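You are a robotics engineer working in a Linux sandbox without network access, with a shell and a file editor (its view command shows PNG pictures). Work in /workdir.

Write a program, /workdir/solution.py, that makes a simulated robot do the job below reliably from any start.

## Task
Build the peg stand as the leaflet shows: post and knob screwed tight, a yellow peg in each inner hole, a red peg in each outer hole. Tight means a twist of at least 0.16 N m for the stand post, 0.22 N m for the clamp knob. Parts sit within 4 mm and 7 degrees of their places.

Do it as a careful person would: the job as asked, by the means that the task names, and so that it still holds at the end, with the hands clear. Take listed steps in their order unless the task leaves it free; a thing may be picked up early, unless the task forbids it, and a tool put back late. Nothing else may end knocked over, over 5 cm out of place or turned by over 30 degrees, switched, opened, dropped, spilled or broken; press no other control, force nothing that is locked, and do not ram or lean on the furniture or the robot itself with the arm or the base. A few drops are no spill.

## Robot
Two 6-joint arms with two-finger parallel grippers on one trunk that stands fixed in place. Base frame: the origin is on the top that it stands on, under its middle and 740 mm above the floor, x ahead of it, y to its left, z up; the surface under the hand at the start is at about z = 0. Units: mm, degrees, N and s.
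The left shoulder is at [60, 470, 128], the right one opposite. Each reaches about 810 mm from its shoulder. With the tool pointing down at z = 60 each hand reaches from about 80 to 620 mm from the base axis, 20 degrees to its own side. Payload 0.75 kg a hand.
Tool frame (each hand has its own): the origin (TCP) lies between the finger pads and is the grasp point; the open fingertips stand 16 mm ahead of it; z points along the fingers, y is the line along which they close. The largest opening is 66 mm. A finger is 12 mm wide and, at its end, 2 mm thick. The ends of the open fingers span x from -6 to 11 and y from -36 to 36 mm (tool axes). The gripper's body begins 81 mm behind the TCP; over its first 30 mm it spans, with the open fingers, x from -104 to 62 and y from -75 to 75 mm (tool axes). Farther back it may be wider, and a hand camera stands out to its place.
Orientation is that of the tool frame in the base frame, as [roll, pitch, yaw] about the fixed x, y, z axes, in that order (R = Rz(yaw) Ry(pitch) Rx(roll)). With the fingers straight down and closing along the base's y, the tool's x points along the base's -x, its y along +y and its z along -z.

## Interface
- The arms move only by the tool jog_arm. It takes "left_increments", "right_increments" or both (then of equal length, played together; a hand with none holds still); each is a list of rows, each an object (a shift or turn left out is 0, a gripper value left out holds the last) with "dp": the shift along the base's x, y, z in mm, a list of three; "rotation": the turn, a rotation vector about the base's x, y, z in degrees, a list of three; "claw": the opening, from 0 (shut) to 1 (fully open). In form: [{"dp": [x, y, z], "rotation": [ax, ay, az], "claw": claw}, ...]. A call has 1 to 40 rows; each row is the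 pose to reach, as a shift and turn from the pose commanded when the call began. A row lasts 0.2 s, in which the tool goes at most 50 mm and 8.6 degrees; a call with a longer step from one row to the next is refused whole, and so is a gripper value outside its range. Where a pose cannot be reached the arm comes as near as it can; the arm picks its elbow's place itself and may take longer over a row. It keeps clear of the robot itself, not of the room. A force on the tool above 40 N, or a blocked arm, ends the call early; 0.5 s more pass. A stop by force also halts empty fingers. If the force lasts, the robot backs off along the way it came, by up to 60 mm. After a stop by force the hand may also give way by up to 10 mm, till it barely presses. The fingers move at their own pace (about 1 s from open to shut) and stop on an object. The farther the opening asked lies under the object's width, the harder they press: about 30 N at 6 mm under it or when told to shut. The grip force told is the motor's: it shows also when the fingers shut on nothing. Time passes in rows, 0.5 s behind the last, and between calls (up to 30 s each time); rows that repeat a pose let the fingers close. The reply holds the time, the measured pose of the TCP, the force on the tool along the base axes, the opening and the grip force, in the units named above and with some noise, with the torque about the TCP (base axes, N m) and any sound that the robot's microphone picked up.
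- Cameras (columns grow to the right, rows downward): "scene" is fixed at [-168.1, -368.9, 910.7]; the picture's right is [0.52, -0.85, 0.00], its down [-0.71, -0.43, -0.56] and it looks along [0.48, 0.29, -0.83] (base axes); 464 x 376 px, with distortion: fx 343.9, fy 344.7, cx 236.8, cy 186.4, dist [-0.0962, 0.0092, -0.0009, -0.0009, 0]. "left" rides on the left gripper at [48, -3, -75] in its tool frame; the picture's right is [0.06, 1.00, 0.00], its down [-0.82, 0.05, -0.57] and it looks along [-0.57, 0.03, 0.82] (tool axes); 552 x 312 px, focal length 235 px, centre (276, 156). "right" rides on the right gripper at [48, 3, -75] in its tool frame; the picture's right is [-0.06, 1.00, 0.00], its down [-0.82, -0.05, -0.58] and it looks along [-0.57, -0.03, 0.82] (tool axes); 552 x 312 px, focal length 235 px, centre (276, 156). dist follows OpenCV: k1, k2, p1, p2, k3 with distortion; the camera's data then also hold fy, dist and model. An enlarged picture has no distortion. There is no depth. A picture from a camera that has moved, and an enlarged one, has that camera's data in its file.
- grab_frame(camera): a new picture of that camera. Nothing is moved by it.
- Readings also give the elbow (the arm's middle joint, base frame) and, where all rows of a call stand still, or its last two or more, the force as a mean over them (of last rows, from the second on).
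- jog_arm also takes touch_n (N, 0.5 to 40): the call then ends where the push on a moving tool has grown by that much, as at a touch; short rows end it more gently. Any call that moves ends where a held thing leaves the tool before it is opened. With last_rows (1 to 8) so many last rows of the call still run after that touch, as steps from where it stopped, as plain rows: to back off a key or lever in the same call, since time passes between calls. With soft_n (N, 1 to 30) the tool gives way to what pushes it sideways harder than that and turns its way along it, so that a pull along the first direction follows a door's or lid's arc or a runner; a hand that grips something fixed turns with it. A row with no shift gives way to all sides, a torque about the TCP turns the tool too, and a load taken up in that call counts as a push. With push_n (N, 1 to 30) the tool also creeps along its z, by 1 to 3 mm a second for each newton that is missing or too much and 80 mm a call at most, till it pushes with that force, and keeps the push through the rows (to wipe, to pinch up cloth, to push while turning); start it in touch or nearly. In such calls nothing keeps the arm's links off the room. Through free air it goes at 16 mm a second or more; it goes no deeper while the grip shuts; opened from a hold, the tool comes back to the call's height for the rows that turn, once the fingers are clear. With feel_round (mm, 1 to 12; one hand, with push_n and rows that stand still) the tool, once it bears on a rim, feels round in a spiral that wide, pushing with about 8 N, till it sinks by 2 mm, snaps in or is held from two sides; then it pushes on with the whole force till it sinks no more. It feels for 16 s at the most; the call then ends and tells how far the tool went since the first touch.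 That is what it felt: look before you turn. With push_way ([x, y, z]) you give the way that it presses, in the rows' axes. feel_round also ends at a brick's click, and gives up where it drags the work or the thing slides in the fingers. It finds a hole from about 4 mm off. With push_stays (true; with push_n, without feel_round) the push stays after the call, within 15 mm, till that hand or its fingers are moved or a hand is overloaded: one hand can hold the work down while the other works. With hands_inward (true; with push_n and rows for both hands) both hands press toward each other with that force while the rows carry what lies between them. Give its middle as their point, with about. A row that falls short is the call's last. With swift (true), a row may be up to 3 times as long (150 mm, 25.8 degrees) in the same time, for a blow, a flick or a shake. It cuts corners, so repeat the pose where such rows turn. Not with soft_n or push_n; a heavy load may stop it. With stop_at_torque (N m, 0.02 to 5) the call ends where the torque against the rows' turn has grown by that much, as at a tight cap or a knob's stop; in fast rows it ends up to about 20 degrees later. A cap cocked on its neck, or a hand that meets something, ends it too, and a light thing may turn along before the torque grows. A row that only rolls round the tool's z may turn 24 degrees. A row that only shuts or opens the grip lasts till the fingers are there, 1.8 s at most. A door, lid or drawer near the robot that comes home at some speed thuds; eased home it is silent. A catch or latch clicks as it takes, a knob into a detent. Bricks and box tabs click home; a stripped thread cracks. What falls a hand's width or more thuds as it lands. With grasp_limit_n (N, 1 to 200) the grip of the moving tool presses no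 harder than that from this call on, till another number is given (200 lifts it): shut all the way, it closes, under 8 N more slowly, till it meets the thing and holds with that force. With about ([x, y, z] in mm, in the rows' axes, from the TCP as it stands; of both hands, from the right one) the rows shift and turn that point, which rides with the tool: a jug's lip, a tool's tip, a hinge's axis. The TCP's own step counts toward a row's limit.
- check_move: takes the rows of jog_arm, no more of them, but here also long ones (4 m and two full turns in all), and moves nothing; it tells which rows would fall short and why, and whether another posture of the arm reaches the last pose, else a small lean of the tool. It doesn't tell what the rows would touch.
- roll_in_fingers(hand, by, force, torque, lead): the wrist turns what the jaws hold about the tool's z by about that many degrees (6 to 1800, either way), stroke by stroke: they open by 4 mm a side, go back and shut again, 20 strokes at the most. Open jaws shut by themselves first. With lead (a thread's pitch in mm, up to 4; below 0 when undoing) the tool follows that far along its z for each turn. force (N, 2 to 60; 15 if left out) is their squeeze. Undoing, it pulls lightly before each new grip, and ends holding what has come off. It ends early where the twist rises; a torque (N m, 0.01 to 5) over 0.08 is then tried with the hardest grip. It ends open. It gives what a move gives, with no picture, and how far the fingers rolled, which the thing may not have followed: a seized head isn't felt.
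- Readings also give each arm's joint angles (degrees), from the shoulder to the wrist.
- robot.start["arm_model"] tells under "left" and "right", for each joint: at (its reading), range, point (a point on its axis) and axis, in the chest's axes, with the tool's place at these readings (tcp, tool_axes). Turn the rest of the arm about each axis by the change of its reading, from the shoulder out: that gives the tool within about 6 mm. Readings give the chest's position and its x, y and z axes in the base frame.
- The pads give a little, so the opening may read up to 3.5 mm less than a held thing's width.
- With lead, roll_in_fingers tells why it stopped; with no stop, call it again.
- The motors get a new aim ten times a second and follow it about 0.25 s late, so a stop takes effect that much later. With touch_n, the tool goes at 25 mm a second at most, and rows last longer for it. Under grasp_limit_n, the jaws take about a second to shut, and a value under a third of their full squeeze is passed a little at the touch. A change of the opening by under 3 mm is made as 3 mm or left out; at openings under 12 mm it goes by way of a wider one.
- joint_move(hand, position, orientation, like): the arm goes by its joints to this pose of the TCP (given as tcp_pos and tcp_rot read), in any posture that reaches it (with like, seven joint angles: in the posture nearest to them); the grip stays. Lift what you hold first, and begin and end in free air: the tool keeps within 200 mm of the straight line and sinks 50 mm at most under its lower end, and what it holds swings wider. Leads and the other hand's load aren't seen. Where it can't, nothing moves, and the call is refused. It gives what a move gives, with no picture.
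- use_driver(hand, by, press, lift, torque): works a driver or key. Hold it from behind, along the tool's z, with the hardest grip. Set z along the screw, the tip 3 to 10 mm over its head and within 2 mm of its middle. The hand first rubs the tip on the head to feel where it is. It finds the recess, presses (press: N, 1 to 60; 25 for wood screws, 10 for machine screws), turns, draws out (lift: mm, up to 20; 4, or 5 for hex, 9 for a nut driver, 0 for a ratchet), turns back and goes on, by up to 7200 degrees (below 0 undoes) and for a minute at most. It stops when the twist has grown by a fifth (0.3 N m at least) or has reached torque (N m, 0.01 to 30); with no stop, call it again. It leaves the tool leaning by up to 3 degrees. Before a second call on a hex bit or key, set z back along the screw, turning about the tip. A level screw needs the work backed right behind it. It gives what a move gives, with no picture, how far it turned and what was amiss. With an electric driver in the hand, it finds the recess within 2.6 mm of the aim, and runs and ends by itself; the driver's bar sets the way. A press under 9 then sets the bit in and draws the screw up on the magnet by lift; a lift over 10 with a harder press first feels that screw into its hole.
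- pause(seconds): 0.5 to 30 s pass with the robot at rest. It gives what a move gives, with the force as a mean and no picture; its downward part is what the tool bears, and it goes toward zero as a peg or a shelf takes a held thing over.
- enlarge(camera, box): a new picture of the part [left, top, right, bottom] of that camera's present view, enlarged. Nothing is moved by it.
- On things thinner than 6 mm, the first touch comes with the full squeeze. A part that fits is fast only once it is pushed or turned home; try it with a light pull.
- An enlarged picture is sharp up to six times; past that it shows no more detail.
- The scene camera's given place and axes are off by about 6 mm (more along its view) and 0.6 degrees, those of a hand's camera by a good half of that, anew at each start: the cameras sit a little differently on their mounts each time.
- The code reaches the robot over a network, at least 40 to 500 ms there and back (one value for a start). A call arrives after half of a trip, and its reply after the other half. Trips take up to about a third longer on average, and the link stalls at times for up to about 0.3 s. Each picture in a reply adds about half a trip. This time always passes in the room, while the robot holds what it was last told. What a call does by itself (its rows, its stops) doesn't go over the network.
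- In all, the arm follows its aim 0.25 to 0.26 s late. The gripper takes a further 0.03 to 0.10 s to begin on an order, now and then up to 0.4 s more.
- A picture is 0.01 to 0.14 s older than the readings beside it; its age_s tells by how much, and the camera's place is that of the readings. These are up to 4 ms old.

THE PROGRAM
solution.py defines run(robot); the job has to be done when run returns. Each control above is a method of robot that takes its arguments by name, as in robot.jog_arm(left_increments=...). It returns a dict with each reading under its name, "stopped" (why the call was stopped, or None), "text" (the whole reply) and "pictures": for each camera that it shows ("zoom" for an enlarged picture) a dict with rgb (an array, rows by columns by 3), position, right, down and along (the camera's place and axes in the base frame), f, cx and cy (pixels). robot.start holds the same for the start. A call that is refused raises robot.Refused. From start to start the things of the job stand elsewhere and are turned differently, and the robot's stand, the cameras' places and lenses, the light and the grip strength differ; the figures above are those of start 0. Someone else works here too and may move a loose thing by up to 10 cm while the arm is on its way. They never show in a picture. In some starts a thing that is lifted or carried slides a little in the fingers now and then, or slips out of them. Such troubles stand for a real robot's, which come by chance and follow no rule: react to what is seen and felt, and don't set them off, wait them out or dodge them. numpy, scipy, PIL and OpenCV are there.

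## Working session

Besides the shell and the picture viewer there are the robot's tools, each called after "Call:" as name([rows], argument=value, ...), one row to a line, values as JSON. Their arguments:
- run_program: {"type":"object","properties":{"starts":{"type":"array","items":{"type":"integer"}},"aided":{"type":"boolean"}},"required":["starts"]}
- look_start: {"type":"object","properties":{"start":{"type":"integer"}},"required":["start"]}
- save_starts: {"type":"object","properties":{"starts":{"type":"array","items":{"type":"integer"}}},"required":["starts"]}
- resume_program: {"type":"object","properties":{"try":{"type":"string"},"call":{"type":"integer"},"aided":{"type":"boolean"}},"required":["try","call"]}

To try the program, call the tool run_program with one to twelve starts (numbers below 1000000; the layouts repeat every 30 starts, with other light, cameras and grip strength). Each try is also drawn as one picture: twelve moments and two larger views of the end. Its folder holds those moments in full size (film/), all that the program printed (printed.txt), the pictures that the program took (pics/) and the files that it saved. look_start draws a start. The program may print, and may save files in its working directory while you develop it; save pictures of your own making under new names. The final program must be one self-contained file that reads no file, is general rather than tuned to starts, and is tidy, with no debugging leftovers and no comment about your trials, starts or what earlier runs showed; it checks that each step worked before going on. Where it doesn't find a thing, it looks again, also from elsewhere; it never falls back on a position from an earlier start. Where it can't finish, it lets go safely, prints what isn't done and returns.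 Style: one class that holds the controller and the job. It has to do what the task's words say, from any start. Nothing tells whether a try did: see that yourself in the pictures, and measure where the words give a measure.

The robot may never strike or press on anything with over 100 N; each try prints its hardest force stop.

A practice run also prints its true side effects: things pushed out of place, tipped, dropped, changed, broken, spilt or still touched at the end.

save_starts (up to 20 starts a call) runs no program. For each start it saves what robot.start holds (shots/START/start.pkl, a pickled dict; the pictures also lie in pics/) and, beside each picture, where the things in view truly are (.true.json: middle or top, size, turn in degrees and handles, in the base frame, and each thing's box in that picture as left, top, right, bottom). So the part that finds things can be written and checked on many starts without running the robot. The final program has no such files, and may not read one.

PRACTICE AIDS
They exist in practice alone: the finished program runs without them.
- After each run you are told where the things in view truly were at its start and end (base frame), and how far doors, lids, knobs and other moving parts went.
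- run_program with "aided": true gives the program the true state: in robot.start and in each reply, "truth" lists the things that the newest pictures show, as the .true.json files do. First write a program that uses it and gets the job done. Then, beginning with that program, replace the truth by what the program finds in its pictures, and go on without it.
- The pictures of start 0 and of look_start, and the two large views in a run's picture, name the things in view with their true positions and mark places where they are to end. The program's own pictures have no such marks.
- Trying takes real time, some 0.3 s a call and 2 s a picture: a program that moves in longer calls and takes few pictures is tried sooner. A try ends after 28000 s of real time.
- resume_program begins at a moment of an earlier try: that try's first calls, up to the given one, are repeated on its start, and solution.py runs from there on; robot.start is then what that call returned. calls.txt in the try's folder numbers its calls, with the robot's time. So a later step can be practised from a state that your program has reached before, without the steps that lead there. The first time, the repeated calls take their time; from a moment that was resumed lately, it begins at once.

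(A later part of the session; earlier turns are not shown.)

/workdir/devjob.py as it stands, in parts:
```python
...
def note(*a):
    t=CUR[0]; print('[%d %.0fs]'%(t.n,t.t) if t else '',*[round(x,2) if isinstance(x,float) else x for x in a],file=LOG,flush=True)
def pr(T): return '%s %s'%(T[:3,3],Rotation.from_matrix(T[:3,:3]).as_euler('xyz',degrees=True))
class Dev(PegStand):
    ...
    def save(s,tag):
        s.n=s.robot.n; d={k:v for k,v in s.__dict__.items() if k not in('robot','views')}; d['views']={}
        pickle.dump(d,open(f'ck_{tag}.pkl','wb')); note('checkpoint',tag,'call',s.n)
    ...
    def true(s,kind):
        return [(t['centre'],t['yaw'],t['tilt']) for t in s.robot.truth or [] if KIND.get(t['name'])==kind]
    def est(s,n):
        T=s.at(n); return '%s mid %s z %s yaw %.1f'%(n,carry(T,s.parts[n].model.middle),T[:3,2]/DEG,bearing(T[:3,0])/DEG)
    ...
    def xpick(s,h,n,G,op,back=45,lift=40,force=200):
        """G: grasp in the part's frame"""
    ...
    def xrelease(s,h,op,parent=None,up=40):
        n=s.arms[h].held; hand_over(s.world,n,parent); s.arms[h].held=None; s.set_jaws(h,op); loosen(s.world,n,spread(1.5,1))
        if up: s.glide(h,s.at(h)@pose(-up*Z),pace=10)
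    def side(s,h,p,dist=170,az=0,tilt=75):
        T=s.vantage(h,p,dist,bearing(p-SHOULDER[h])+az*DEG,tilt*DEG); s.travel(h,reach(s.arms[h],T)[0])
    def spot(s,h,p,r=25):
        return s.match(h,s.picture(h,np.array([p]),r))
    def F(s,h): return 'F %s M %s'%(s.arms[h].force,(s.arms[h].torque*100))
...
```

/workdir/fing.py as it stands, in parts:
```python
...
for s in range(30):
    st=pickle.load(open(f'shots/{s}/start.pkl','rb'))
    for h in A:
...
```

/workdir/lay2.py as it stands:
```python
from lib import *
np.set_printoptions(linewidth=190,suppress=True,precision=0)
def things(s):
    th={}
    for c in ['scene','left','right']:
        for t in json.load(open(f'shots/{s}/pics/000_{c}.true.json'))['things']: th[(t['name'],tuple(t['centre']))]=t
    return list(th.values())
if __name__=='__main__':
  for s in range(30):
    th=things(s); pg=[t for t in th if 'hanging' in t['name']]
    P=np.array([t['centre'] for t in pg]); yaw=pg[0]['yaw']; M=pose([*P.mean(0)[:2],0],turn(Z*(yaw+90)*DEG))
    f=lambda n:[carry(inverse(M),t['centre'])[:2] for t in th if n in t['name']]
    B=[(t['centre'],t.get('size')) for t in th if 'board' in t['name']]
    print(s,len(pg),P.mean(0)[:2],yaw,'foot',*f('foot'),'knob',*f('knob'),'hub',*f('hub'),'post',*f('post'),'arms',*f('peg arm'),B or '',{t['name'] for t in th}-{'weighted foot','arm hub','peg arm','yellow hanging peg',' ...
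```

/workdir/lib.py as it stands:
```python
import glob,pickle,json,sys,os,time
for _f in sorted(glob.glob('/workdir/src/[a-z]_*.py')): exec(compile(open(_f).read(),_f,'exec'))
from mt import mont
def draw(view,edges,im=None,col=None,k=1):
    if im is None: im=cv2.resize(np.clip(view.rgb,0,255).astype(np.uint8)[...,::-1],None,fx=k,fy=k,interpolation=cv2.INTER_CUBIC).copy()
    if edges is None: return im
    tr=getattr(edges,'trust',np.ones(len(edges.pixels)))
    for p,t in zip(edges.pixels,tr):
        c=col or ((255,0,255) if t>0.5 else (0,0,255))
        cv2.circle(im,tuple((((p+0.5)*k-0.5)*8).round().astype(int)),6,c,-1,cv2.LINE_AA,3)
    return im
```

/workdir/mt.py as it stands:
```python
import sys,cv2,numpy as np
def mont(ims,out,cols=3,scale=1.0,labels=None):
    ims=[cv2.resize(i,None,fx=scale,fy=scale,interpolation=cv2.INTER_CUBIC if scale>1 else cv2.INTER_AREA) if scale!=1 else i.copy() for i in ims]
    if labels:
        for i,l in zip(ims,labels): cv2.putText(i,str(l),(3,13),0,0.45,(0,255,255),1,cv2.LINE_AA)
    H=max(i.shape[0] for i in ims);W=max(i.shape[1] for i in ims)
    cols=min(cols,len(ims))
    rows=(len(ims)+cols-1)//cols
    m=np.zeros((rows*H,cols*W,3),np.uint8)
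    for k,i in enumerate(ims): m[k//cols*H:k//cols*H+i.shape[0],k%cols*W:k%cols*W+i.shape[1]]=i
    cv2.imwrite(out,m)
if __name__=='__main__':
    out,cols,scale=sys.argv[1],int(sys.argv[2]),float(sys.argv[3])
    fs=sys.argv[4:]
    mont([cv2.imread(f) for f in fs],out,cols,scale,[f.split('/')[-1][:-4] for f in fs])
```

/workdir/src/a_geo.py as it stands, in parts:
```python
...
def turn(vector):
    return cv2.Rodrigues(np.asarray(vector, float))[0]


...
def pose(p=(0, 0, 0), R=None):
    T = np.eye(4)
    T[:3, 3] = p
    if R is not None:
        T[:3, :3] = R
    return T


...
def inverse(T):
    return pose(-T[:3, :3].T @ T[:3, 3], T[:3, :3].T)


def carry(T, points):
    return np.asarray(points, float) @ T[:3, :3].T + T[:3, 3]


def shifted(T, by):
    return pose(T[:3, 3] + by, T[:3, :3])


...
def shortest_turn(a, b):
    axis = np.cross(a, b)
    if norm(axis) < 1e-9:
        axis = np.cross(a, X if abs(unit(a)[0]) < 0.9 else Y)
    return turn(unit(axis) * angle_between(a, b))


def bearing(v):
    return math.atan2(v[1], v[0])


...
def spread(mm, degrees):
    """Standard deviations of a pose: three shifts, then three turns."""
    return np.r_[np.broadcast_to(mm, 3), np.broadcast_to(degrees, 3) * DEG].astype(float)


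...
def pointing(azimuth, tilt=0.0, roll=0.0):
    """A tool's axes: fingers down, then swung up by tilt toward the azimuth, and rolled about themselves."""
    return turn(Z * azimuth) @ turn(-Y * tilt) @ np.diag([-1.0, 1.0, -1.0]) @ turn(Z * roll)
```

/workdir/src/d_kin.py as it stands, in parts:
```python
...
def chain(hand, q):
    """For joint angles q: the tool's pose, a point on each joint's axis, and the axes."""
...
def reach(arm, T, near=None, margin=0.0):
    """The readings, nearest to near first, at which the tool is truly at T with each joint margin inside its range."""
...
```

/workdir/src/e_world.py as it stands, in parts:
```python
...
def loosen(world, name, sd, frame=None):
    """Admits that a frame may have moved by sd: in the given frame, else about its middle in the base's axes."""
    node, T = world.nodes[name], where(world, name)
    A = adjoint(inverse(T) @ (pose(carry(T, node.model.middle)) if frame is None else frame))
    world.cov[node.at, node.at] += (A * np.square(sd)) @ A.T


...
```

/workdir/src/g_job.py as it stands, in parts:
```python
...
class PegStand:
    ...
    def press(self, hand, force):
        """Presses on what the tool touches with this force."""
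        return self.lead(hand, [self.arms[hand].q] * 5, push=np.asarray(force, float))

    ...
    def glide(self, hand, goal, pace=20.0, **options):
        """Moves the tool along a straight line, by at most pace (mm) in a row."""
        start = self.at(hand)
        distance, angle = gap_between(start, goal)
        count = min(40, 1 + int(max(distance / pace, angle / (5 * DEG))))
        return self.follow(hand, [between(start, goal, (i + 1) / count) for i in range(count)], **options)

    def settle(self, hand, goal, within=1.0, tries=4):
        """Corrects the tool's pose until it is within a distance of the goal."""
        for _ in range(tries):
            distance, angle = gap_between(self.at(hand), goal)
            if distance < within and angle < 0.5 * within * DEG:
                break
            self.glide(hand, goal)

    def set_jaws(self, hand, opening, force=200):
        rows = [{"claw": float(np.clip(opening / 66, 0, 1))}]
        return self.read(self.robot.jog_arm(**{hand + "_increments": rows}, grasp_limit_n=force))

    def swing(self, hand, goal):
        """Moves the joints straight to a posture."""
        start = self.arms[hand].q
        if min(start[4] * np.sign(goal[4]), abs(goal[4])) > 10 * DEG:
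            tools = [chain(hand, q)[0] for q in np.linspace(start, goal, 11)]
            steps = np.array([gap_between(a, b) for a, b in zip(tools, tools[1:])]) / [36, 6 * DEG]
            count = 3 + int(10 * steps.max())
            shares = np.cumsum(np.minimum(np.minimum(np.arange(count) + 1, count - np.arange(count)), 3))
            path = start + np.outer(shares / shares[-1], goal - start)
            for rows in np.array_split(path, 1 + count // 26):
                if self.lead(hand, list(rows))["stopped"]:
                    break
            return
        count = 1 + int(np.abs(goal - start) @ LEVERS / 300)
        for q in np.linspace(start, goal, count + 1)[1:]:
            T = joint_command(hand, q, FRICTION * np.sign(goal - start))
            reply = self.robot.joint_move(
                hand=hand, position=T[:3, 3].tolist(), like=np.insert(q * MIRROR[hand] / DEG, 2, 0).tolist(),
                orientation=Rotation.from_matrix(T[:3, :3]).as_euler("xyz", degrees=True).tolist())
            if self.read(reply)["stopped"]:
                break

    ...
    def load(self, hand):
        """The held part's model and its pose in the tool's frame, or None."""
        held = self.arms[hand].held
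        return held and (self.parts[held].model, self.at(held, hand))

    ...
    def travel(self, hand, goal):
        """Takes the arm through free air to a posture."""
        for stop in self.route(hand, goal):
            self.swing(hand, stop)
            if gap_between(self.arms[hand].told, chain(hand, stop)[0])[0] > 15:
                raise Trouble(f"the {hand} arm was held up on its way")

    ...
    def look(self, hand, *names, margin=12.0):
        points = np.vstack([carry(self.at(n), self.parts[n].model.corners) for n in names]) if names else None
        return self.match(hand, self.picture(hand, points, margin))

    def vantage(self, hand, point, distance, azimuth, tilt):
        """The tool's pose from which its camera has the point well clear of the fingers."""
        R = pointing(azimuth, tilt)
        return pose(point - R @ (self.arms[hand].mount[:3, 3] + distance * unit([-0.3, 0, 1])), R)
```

View /workdir/v/a.png

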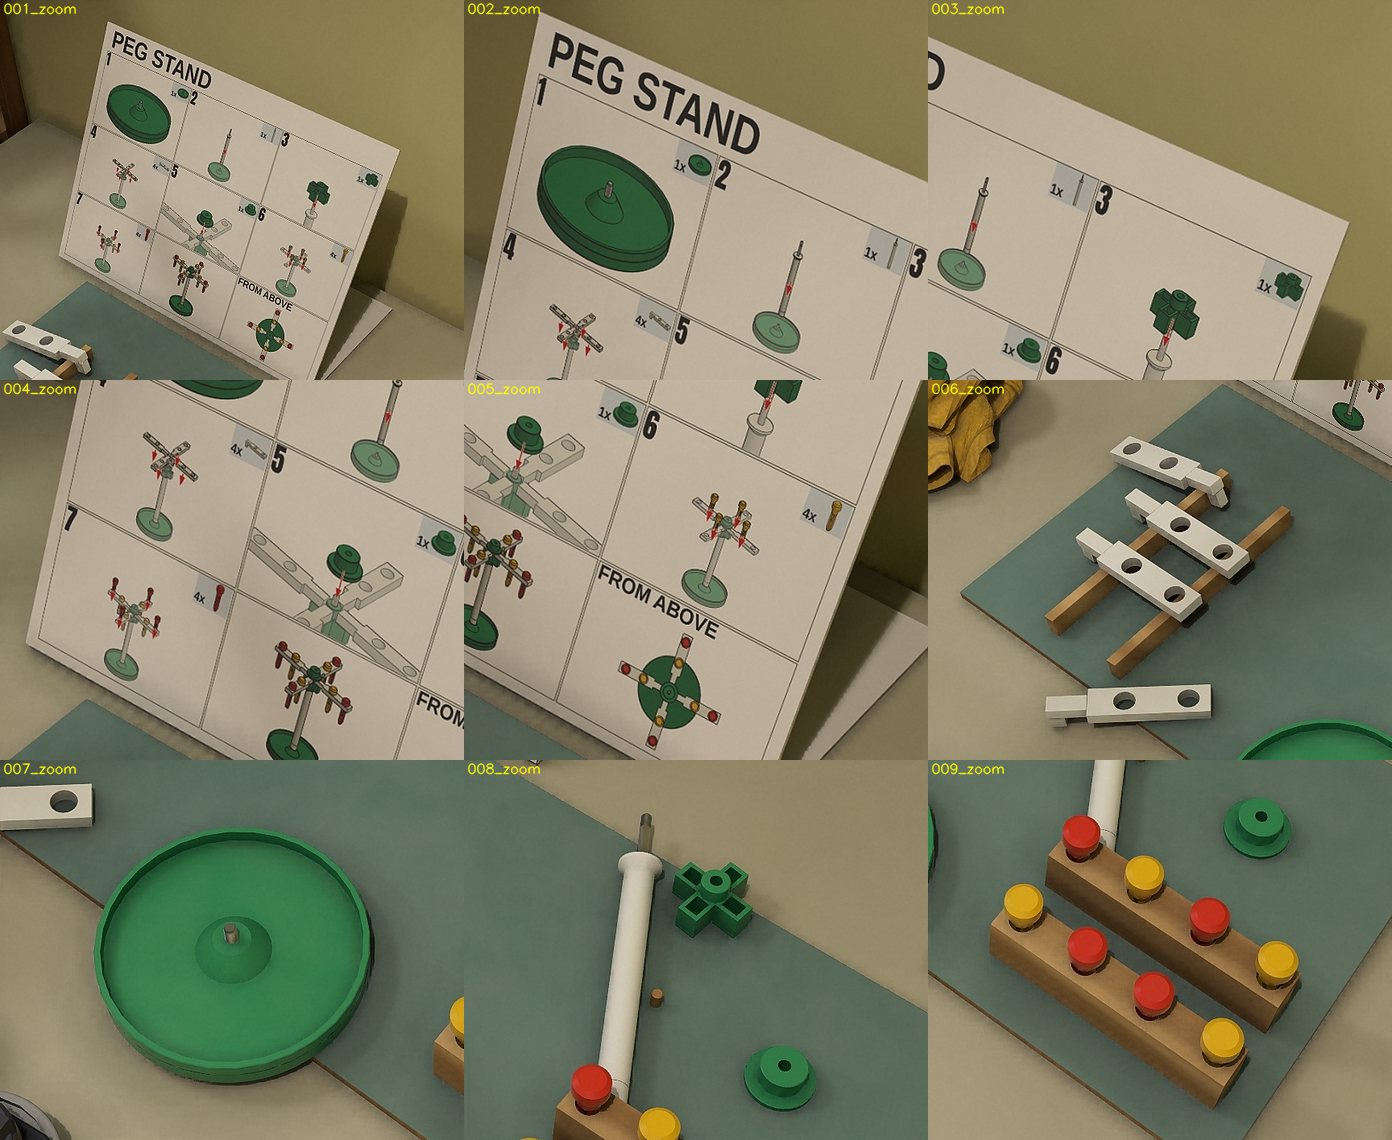

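```bash
cd /workdir; cat >> devjob.py <<'EOF'
    def tipgrasp(s,tip,az,tilt,roll=0):
        R=pointing(az*DEG,tilt*DEG,roll*DEG); return pose(np.array(tip,float)-R@[2,0,16],R)
    def best(s,h,Ts,op=None):
        out=[]
        for i,T in enumerate(Ts):
            q=reach(s.arms[h],T,margin=4*DEG)
            if q and reach(s.arms[h],shifted(T,45*Z),margin=2*DEG): out.append((abs(q[0][3])+.3*abs(q[0][5]),i,q[0]/DEG))
        note('best',*sorted(out,key=lambda o:o[0])[:3]); return min(out,key=lambda o:o[0])[1]
    def aim(s,h,n,goal):
        return goal@inverse(s.at(n,h))
EOF
cat > solution.py <<'EOF'
import sys; sys.path.insert(0,'/workdir')
from devjob import *
def run(robot):
    j=Dev(robot,'/workdir/runs/013_start12/ck_stop.pkl'); h='left'; o='right'
    j.press(o,0*Z); j.set_jaws(o,50); j.glide(o,shifted(j.at(o),45*Z),pace=8)
    j.press(h,0*Z); j.glide(h,shifted(j.at(h),50*Z),pace=8)
    put(j.world,'post','foot',pose(26.3*Z),spread((.3,.3,.3),(.3,.3,0))); loosen(j.world,'foot',spread((1,1,0),0))
    top=carry(j.at('post'),235*Z); j.side(o,top,150,az=0,tilt=80); j.spot(o,top,40); note(j.est('post'),j.est('foot'))
    Gs=[j.tipgrasp((0,0,11),k*90,30,r)@pose(8*Z) for k in range(4) for r in (0,)]
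    G=Gs[j.best(h,[j.at('hub')@g for g in Gs])]
    j.xpick(h,'hub',G,66); j.save('hub')
    P=j.at('post'); az=bearing(P[:3,3]-SHOULDER[h])
    R=j.at('hub')[:3,:3]; now=bearing(j.at(h)[:3,2]); 
    def goal(z): return pose(carry(j.at('post'),z*Z),shortest_turn(Z,j.at('post')[:3,2])@turn(Z*(az+25*DEG))@turn(-Z*bearing(G[:3,2])))
    j.travel(h,reach(j.arms[h],j.aim(h,'hub',goal(265)))[0]); j.look(h,'hub'); j.spot(o,top+25*Z,45)
    for i in range(2):
        j.settle(h,j.aim(h,'hub',goal(250)),0.5); j.spot(o,top+20*Z,35); j.look(h,'hub'); note('above',pr(j.at('hub','post')))
    j.save('above')
    for z in (246,243,240,234,225,210,202):
        j.glide(h,j.aim(h,'hub',goal(z)),pace=1.5); j.spot(o,carry(j.at('post'),(z+5)*Z),35); note('z',z,pr(j.at('hub','post')),j.F(h),j.true('hub'),j.true('foot'))
        if j.at('hub','post')[2,3]>z+5: break
    j.save('down')
    j.xrelease(h,66,'post',up=0); j.look(h,'hub'); j.spot(o,top,35); note('released',pr(j.at('hub','post')),j.true('hub'))
    j.glide(h,j.at(h)@pose(-50*Z),pace=10); j.look(h,'hub'); j.save('free')
EOF
```

```text
(no output)
```

Call:
resume_program(try="013_start12", call=207, aided=true)

```text
start 12: the program crashed; ended at 300 s after 7 calls; force stops 0; side effects: none; picture: runs/014_start12/film.png
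truly, at the start (base frame, mm): weighted foot middle [314.0, -30.0, 28.0], turned 79.0 degrees; arm hub middle [388.0, 109.0, 25.0], turned -77.0 degrees; peg arm middle [197.0, 158.0, 10.0], turned 10.0 degrees; yellow hanging peg middle [220.0, -193.0, 46.0], turned -94.0 degrees; red hanging peg middle [213.0, -293.0, 46.0], turned -94.0 degrees; peg arm middle [203.0, 323.0, 14.0], turned -96.0 degrees; yellow hanging peg middle [281.0, -248.0, 46.0], turned -94.0 degrees; red hanging peg middle [217.0, -243.0, 46.0], turned -94.0 degrees; peg arm middle [337.0, 259.0, 27.0], turned 131.0 degrees; yellow hanging peg middle [274.0, -348.0, 46.0], turned -94.0 degrees; red hanging peg middle [285.0, -198.0, 46.0], turned -94.0 degrees; peg arm middle [461.0, 307.0, 14.0], turned -96.0 degrees; yellow hanging peg middle [209.0, -343.0, 46.0], turned -94.0 degrees; red hanging peg middle [278.0, -298.0, 46.0], turned -94.0 degrees; stand post middle [339.0, -218.0, 131.0], turned 76.0 degrees; clamp knob middle [341.0, -292.0, 18.0], turned -129.0 degrees
truly, at the end (base frame, mm): weighted foot middle [273.0, -68.0, 28.0], turned 78.0 degrees; arm hub middle [388.0, 108.0, 25.0], turned -77.0 degrees; peg arm middle [197.0, 158.0, 10.0], turned 10.0 degrees; yellow hanging peg middle [220.0, -194.0, 46.0], turned -94.0 degrees; red hanging peg middle [212.0, -293.0, 46.0], turned -94.0 degrees; peg arm middle [203.0, 323.0, 14.0], turned -96.0 degrees; yellow hanging peg middle [281.0, -249.0, 46.0], turned -94.0 degrees; red hanging peg middle [216.0, -244.0, 46.0], turned -94.0 degrees; peg arm middle [336.0, 258.0, 27.0], turned 131.0 degrees; yellow hanging peg middle [273.0, -348.0, 46.0], turned -94.0 degrees; red hanging peg middle [285.0, -199.0,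 46.0], turned -94.0 degrees; peg arm middle [460.0, 306.0, 14.0], turned -97.0 degrees; yellow hanging peg middle [208.0, -343.0, 46.0], turned -94.0 degrees; red hanging peg middle [277.0, -298.0, 46.0], turned -94.0 degrees; stand post middle [273.0, -68.0, 157.0], turned 76.0 degrees; clamp knob middle [341.0, -292.0, 18.0], turned -129.0 degrees
Traceback (most recent call last):
  File "solution.py", line 8, in run
    top=carry(j.at('post'),235*Z); j.side(o,top,150,az=0,tilt=80); j.spot(o,top,40); note(j.est('post'),j.est('foot'))
                                   ~~~~~~^^^^^^^^^^^^^^^^^^^^^^^^
  File "/workdir/devjob.py", line 69, in side
    T=s.vantage(h,p,dist,bearing(p-SHOULDER[h])+az*DEG,tilt*DEG); s.travel(h,reach(s.arms[h],T)[0])
                                                                  ~~~~~~~~^^^^^^^^^^^^^^^^^^^^^^^^^
  File "/workdir/src/g_job.py", line 203, in travel
    raise Trouble(f"the {hand} arm was held up on its way")
lib.Trouble: the right arm was held up on its way
```

```bash
cd /workdir; cat runs/014_start12/log.txt | cut -c1-500; tail -8 runs/014_start12/calls.txt | cut -c1-400
```

```text
[214 300s]   <jog_arm> stopped in row 4 (right hand): the arm was blocked (upper arm on something outside); the commanded pose is now the measured one the right upper arm leant on something, up to 52 N | hardest press of base, trunk or arm so far: 47 N | stopped in row 4 (right hand): the arm was blocked (upper arm on something outside); the commanded pose is now the measured one
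207 285.1 s enlarge
208 286.9 s jog_arm
209 288.2 s jog_arm
210 290.2 s jog_arm
211 291.9 s jog_arm
212 294.0 s jog_arm
213 298.6 s jog_arm
214 300.0 s jog_arm
```

View /workdir/runs/014_start12/film.png

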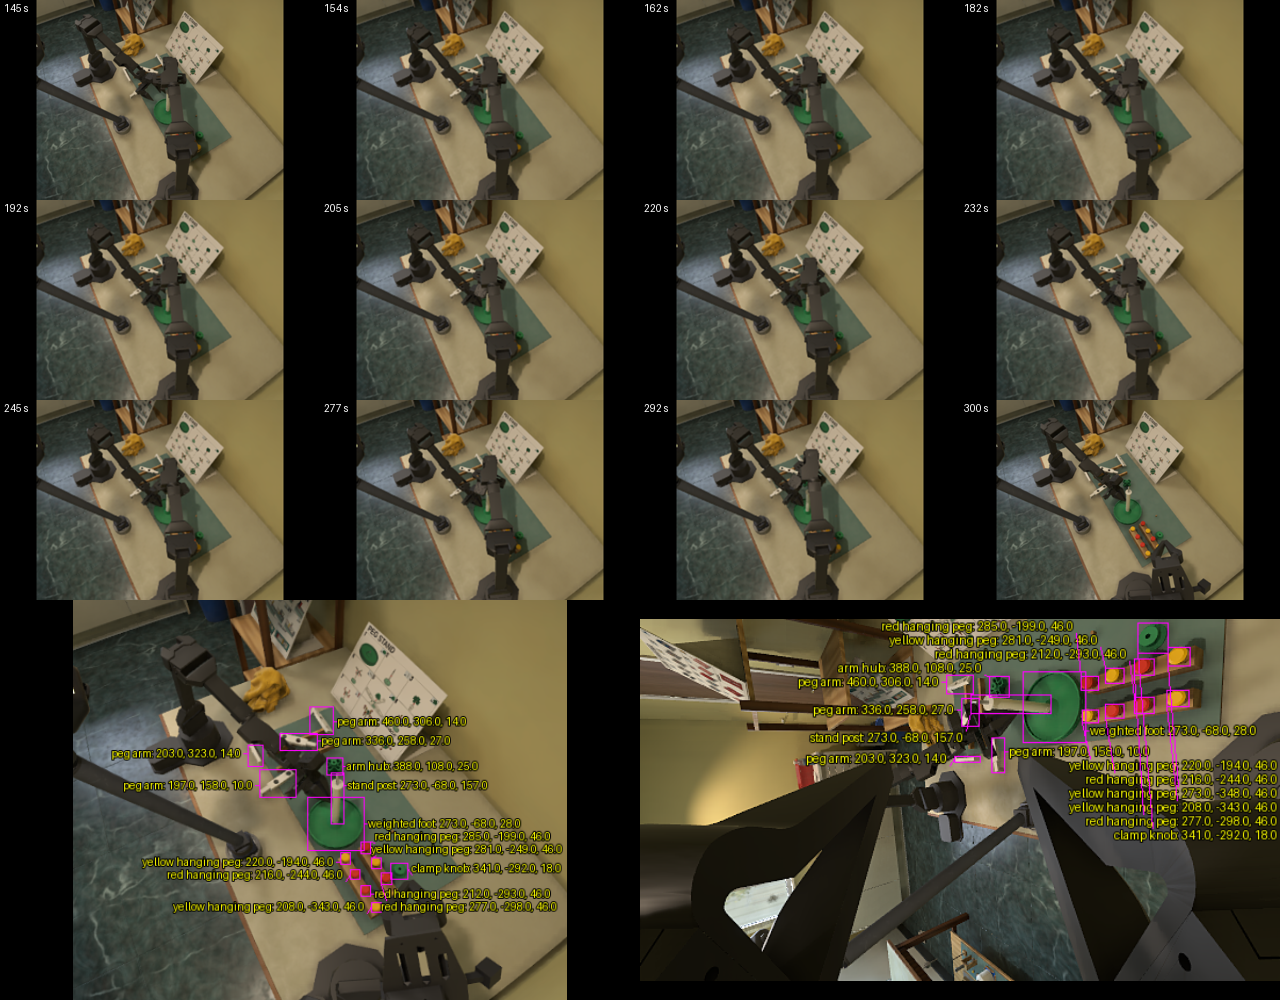

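```bash
cd /workdir; cat > t1.py <<'EOF'
import os; os.chdir('/tmp')
import sys; sys.path.insert(0,'/workdir')
from devjob import *
j=Dev.__new__(Dev); j.__dict__.update(pickle.load(open('/workdir/runs/013_start12/ck_stop.pkl','rb')))
o='right'; p=carry(j.at('foot'),261*Z)
T=j.vantage(o,p,150,bearing(p-SHOULDER[o]),80*DEG)
for q in reach(j.arms[o],T): print(q/DEG, chain(o,q)[1][2])
print(j.arms[o].q/DEG)
st=pickle.load(open('/workdir/shots/12/start.pkl','rb')); print(st['arm_model']['right'])
EOF
python t1.py; python mt.py v/a.png 2 1.5 runs/014_start12/film/11_*.png shots/12/pics/000_scene.png shots/12/pics/000_right.png shots/12/pics/000_left.png
```

```text
[ 61.3 -28.8 138.6  -0.5 -10.5   2.2] [  15.6 -550.9  419.6]
[  61.8   20.3   59.9    1.4   99.4 -132.4]
{'at': [20.8, -23.57, 0.0, 104.6, -0.07, 99.84, 20.77], 'range': [[-175.0, 175.0], [-104.0, 70.0], [0.0, 0.0], [2.0, 178.0], [-175.0, 175.0], [-105.0, 126.0], [-175.0, 175.0]], 'point': [[60.0, -470.0, -48.0], [60.0, -470.0, 0.0], [60.0, -470.0, 0.0], [-1.1, -493.2, 298.8], [183.6, -423.1, 330.0], [275.9, -388.0, 345.6], [274.5, -388.7, 240.9]], 'axis': [[0.0, 0.0, 1.0], [-0.3551, 0.9348, 0.0], [0.0, 0.0, 0.0], [-0.3551, 0.9348, 0.0], [0.9234, 0.3507, 0.156], [-0.3549, 0.9349, -0.0012], [-0.0137, -0.0065, -0.9999]], 'slides': [False, False, False, False, False, False, False], 'tcp': [273.2, -389.3, 145.9], 'tool_axes': [[-0.9999, 0.0005, 0.0129], [0.0004, 1.0, -0.0065], [-0.0129, -0.0065, -0.9999]]}
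```

View /workdir/v/a.png

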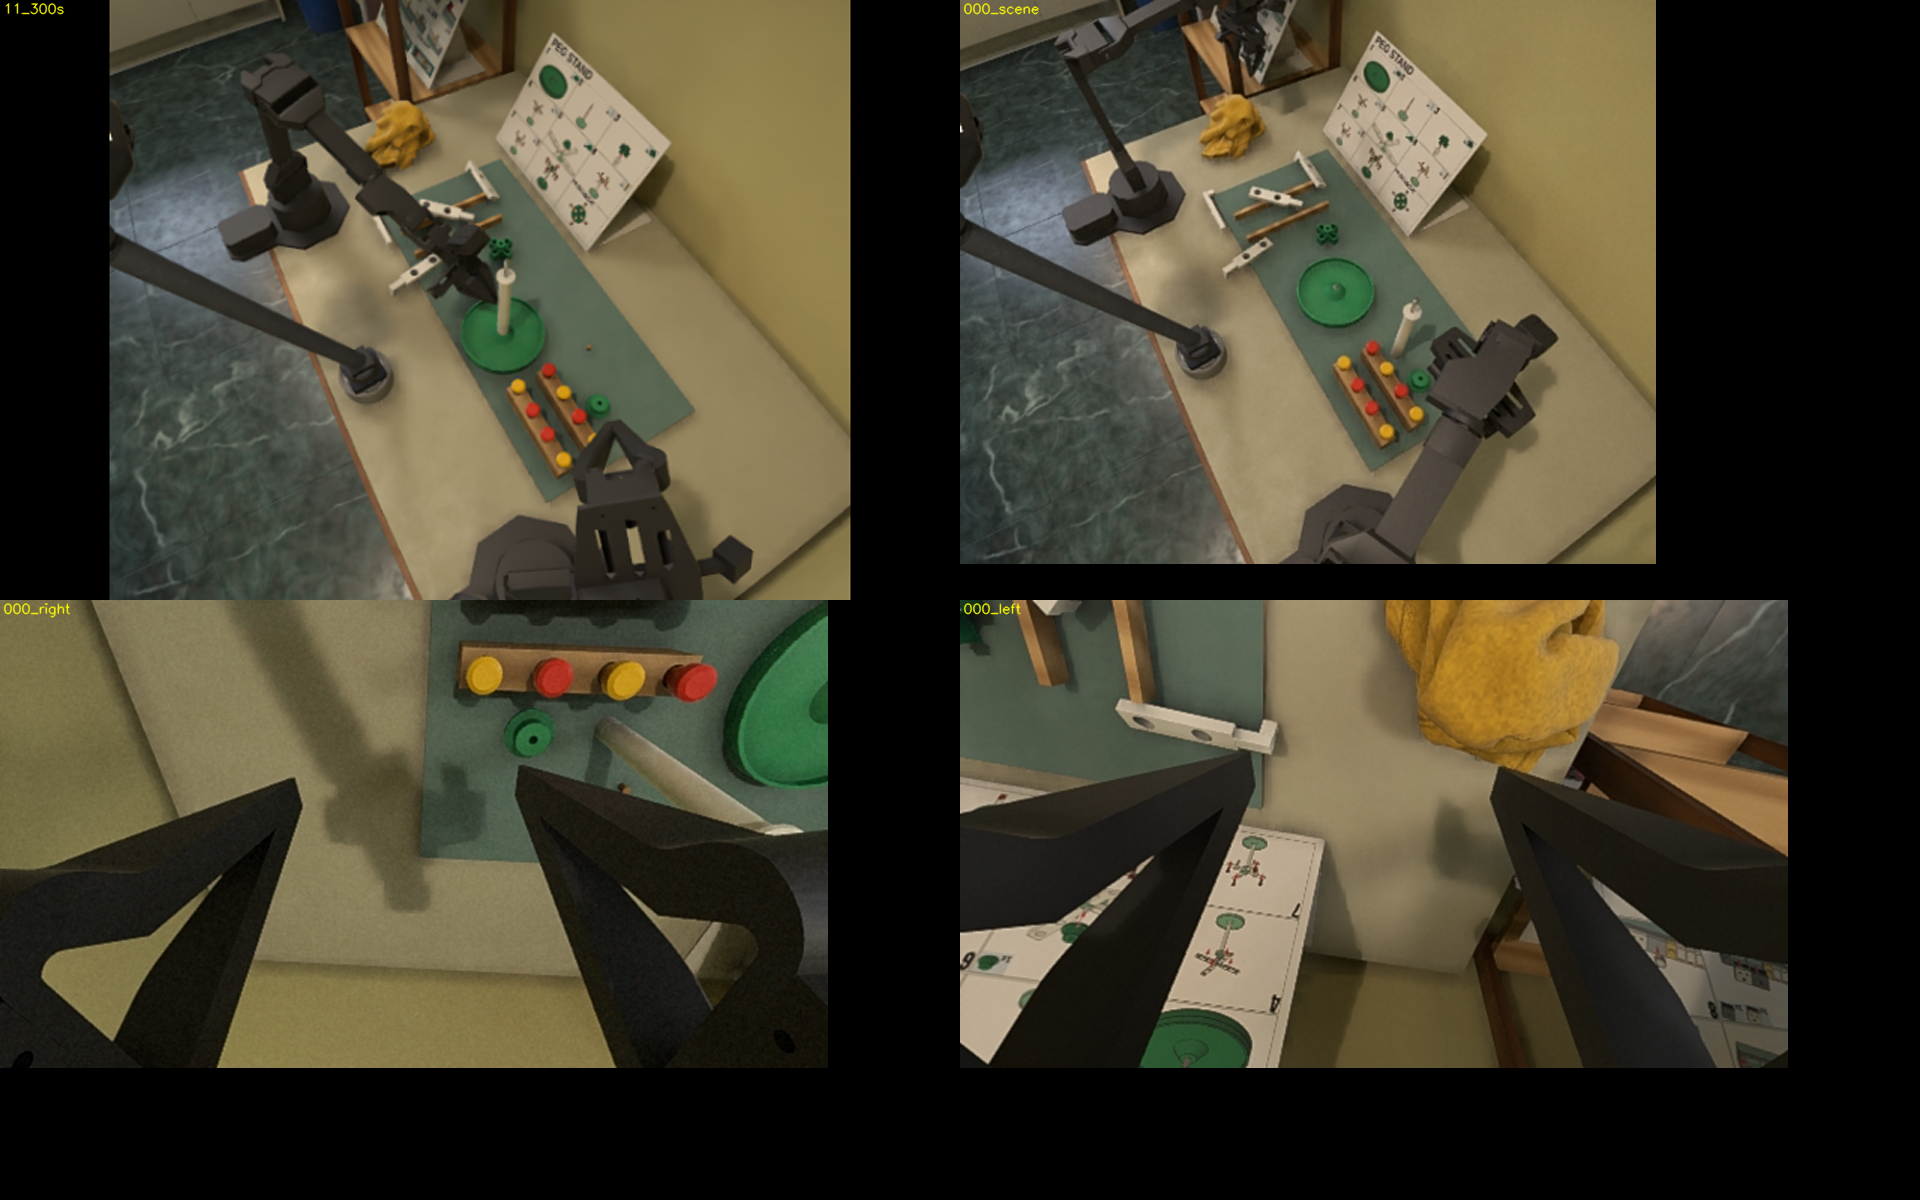

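```bash
cd /workdir; cat shots/0/pics/000_scene.json; cat > t2.py <<'EOF'
from lib import *
ims=[]
for s in [0,1,2,3,6,7,9,12,17,21,25,29]:
    st=pickle.load(open(f'shots/{s}/start.pkl','rb')); p=st['pictures']['scene']
    R=np.c_[p['right'],p['down'],p['along']]; xs=np.arange(950,-150,-3.5);ys=np.arange(900,-900,-3.5)
    P=np.stack([*np.meshgrid(xs,ys,indexing='ij'),np.zeros((len(xs),len(ys)))],-1)
    S=(P-p['position'])@R; K=np.array([[p['f'],0,p['cx']],[0,p.get('fy',p['f']),p['cy']],[0,0,1]])
    px=cv2.projectPoints(S.reshape(-1,3),np.zeros(3),np.zeros(3),K,np.array(p.get('dist',[0]*5),float))[0].reshape(len(xs),len(ys),2).astype(np.float32)
    im=cv2.remap(np.asarray(p['rgb'],np.uint8),px,None,cv2.INTER_LINEAR)[...,::-1].copy()
    for y in (-700,-600,600,700): cv2.line(im,(int((900-y)/3.5),0),(int((900-y)/3.5),400),(255,255,0),1)
    for x in (600,700,800): cv2.line(im,(0,int((950-x)/3.5)),(600,int((950-x)/3.5)),(255,255,0),1)
    cv2.putText(im,str(s),(5,15),0,.5,(0,255,255)); ims.append(im)
print(p.keys())
mont(ims,'v/a.png',3)
EOF
python t2.py
```

```text
{"position": [-168.1, -368.9, 910.7], "right": [0.519, -0.8548, 0.0], "down": [-0.7095, -0.4308, -0.5577], "along": [0.4767, 0.2894, -0.8301], "f": 343.9, "cx": 236.8, "cy": 186.4, "fy": 344.7, "dist": [-0.0962, 0.0092, -0.0009, -0.0009, 0], "model": "radial", "age_s": 0.08}dict_keys(['position', 'right', 'down', 'along', 'f', 'cx', 'cy', 'fy', 'dist', 'model', 'age_s', 'rgb'])
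```

View /workdir/v/a.png

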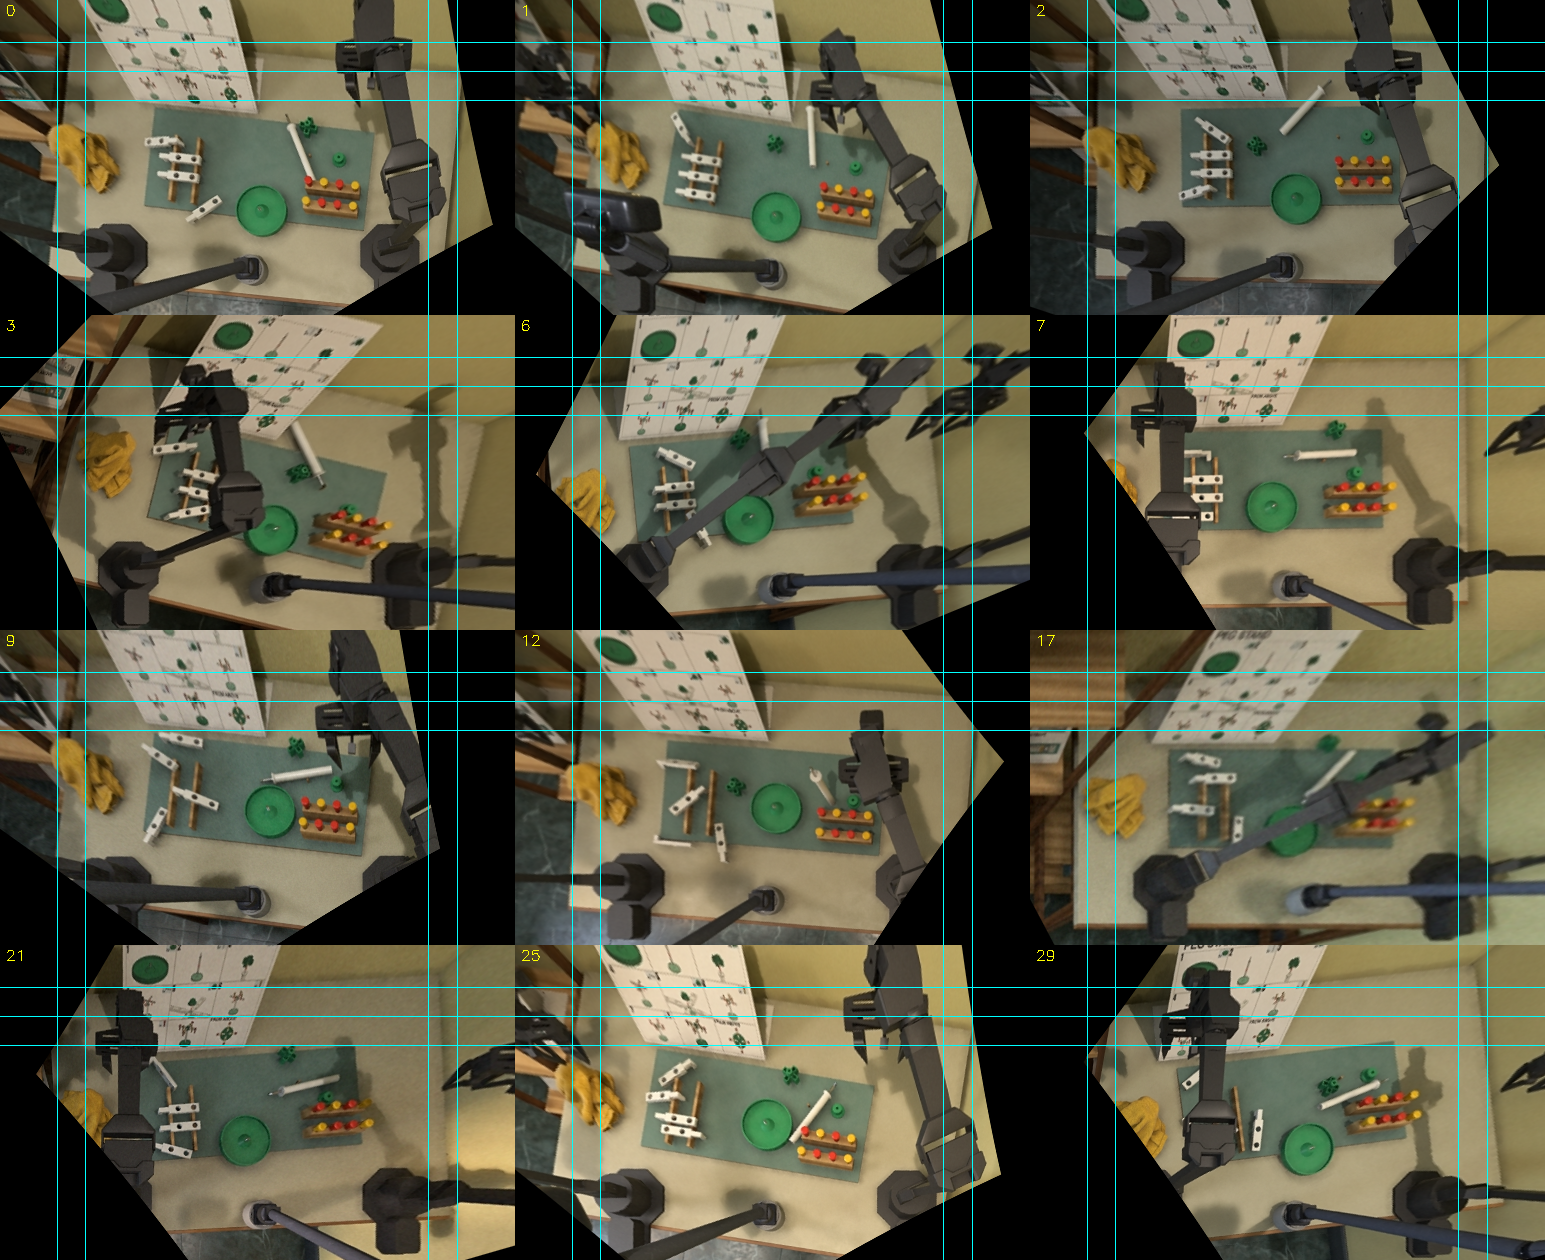

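```bash
cd /workdir; cat >> lay2.py <<'EOF'
def matframe(s):
    pg=[t for t in things(s) if 'hanging' in t['name']]
    return pose([*np.mean([t['centre'] for t in pg],0)[:2],0],turn(Z*(pg[0]['yaw']+90)*DEG))@pose([90,264,0])
EOF
cat > t2.py <<'EOF'
from lay2 import *
ims=[]
xs=np.arange(520,-520,-1.6);ys=np.arange(800,-800,-1.6)
for s in range(30):
    st=pickle.load(open(f'shots/{s}/start.pkl','rb')); p=st['pictures']['scene']; M=matframe(s)
    R=np.c_[p['right'],p['down'],p['along']]
    P=carry(M,np.stack([*np.meshgrid(xs,ys,indexing='ij'),np.zeros((len(xs),len(ys)))],-1))
    S=(P-p['position'])@R; K=np.array([[p['f'],0,p['cx']],[0,p.get('fy',p['f']),p['cy']],[0,0,1]])
    px=cv2.projectPoints(S.reshape(-1,3),np.zeros(3),np.zeros(3),K,np.array(p.get('dist',[0]*5),float))[0].reshape(len(xs),len(ys),2).astype(np.float32)
    im=cv2.remap(np.asarray(p['rgb'],np.float32),px,None,cv2.INTER_LINEAR,borderValue=(np.nan,)*3)[...,::-1].copy()
    ims.append(im); print(s,np.array(p['position']),carry(inverse(M),SHOULDER['right'])[:2],carry(inverse(M),SHOULDER['left'])[:2],end=' | ')
im=np.nan_to_num(np.nanmedian(ims,0)*1.3).clip(0,255).astype(np.uint8)
for y in range(-700,701,100): u=int((800-y)/1.6); cv2.line(im,(u,0),(u,700),(255,255,0),1); cv2.putText(im,str(y),(u,645),0,.4,(255,255,255))
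for x in range(-500,501,100): v=int((520-x)/1.6); cv2.line(im,(0,v),(1000,v),(255,255,0),1); cv2.putText(im,str(x),(0,v),0,.4,(255,255,255))
cv2.imwrite('v/a.png',im)
EOF
python t2.py 2>/dev/null
```

```text
0 [-168. -369.  911.] [-244. -476.] [-342.  458.] | 1 [-387. -426. 1192.] [-219. -497.] [-382.  429.] | 2 [ -92. -440.  886.] [-339. -459.] [-323.  481.] | 3 [-297. 1201. 1261.] [-149. -514.] [-377.  398.] | 4 [-247. -502.  755.] [-218. -477.] [-365.  451.] | 5 [-126. -494.  838.] [-219. -517.] [-285.  421.] | 6 [-331.  802. 1018.] [-366. -549.] [-285.  388.] | 7 [-31. 556. 923.] [-312. -518.] [-312.  422.] | 8 [-322. -531.  663.] [-290. -508.] [-290.  432.] | 9 [-254. -374.  817.] [-261. -497.] [-376.  436.] | 10 [-141. -443.  877.] [-259. -502.] [-325.  436.] | 11 [-147. -442.  870.] [-262. -474.] [-328.  464.] | 12 [  -4. -433.  945.] [-263. -476.] [-328.  462.] | 13 [-260. -549.  682.] [-303. -457.] [-270.  483.] | 14 [-690. 1327. 1583.] [-271. -501.] [-385.  432.] | 15 [119. 604. 929.] [-310. -497.] [-342.  443.] | 16 [-121. -322.  900.] [-305. -535.] [-337.  405.] | 17 [-507. 1604. 1533.] [-290. -545.] [-307.  395.] | 18 [ 46. 551. 964.] [-220. -486.] [-384.  440.] | 19 [-357. 1033.  798.] [-211. -522.] [-342.  408.] | 20 [-236. -504.  739.] [-261. -504.] [-294.  435.] | 21 [-31. 496. 944.] [-367. -471.] [-285.  465.] | 22 [ 15. 535. 951.] [-363. -454.] [-297.  483.] | 23 [-475.  845. 1452.] [-348. -490.] [-298.  449.] | 24 [ 72. 517. 957.] [-257. -507.] [-355.  427.] | 25 [-152. -315.  919.] [-205. -553.] [-352.  375.] | 26 [-924. 1490. 1292.] [-284. -473.] [-317.  467.] | 27 [-351. 1181. 1299.] [-250. -474.] [-364.  459.] | 28 [154. 592. 881.] [-302. -468.] [-285.  472.] | 29 [-202.  770. 1100.] [-397. -406.] [-266.  525.] | 
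```

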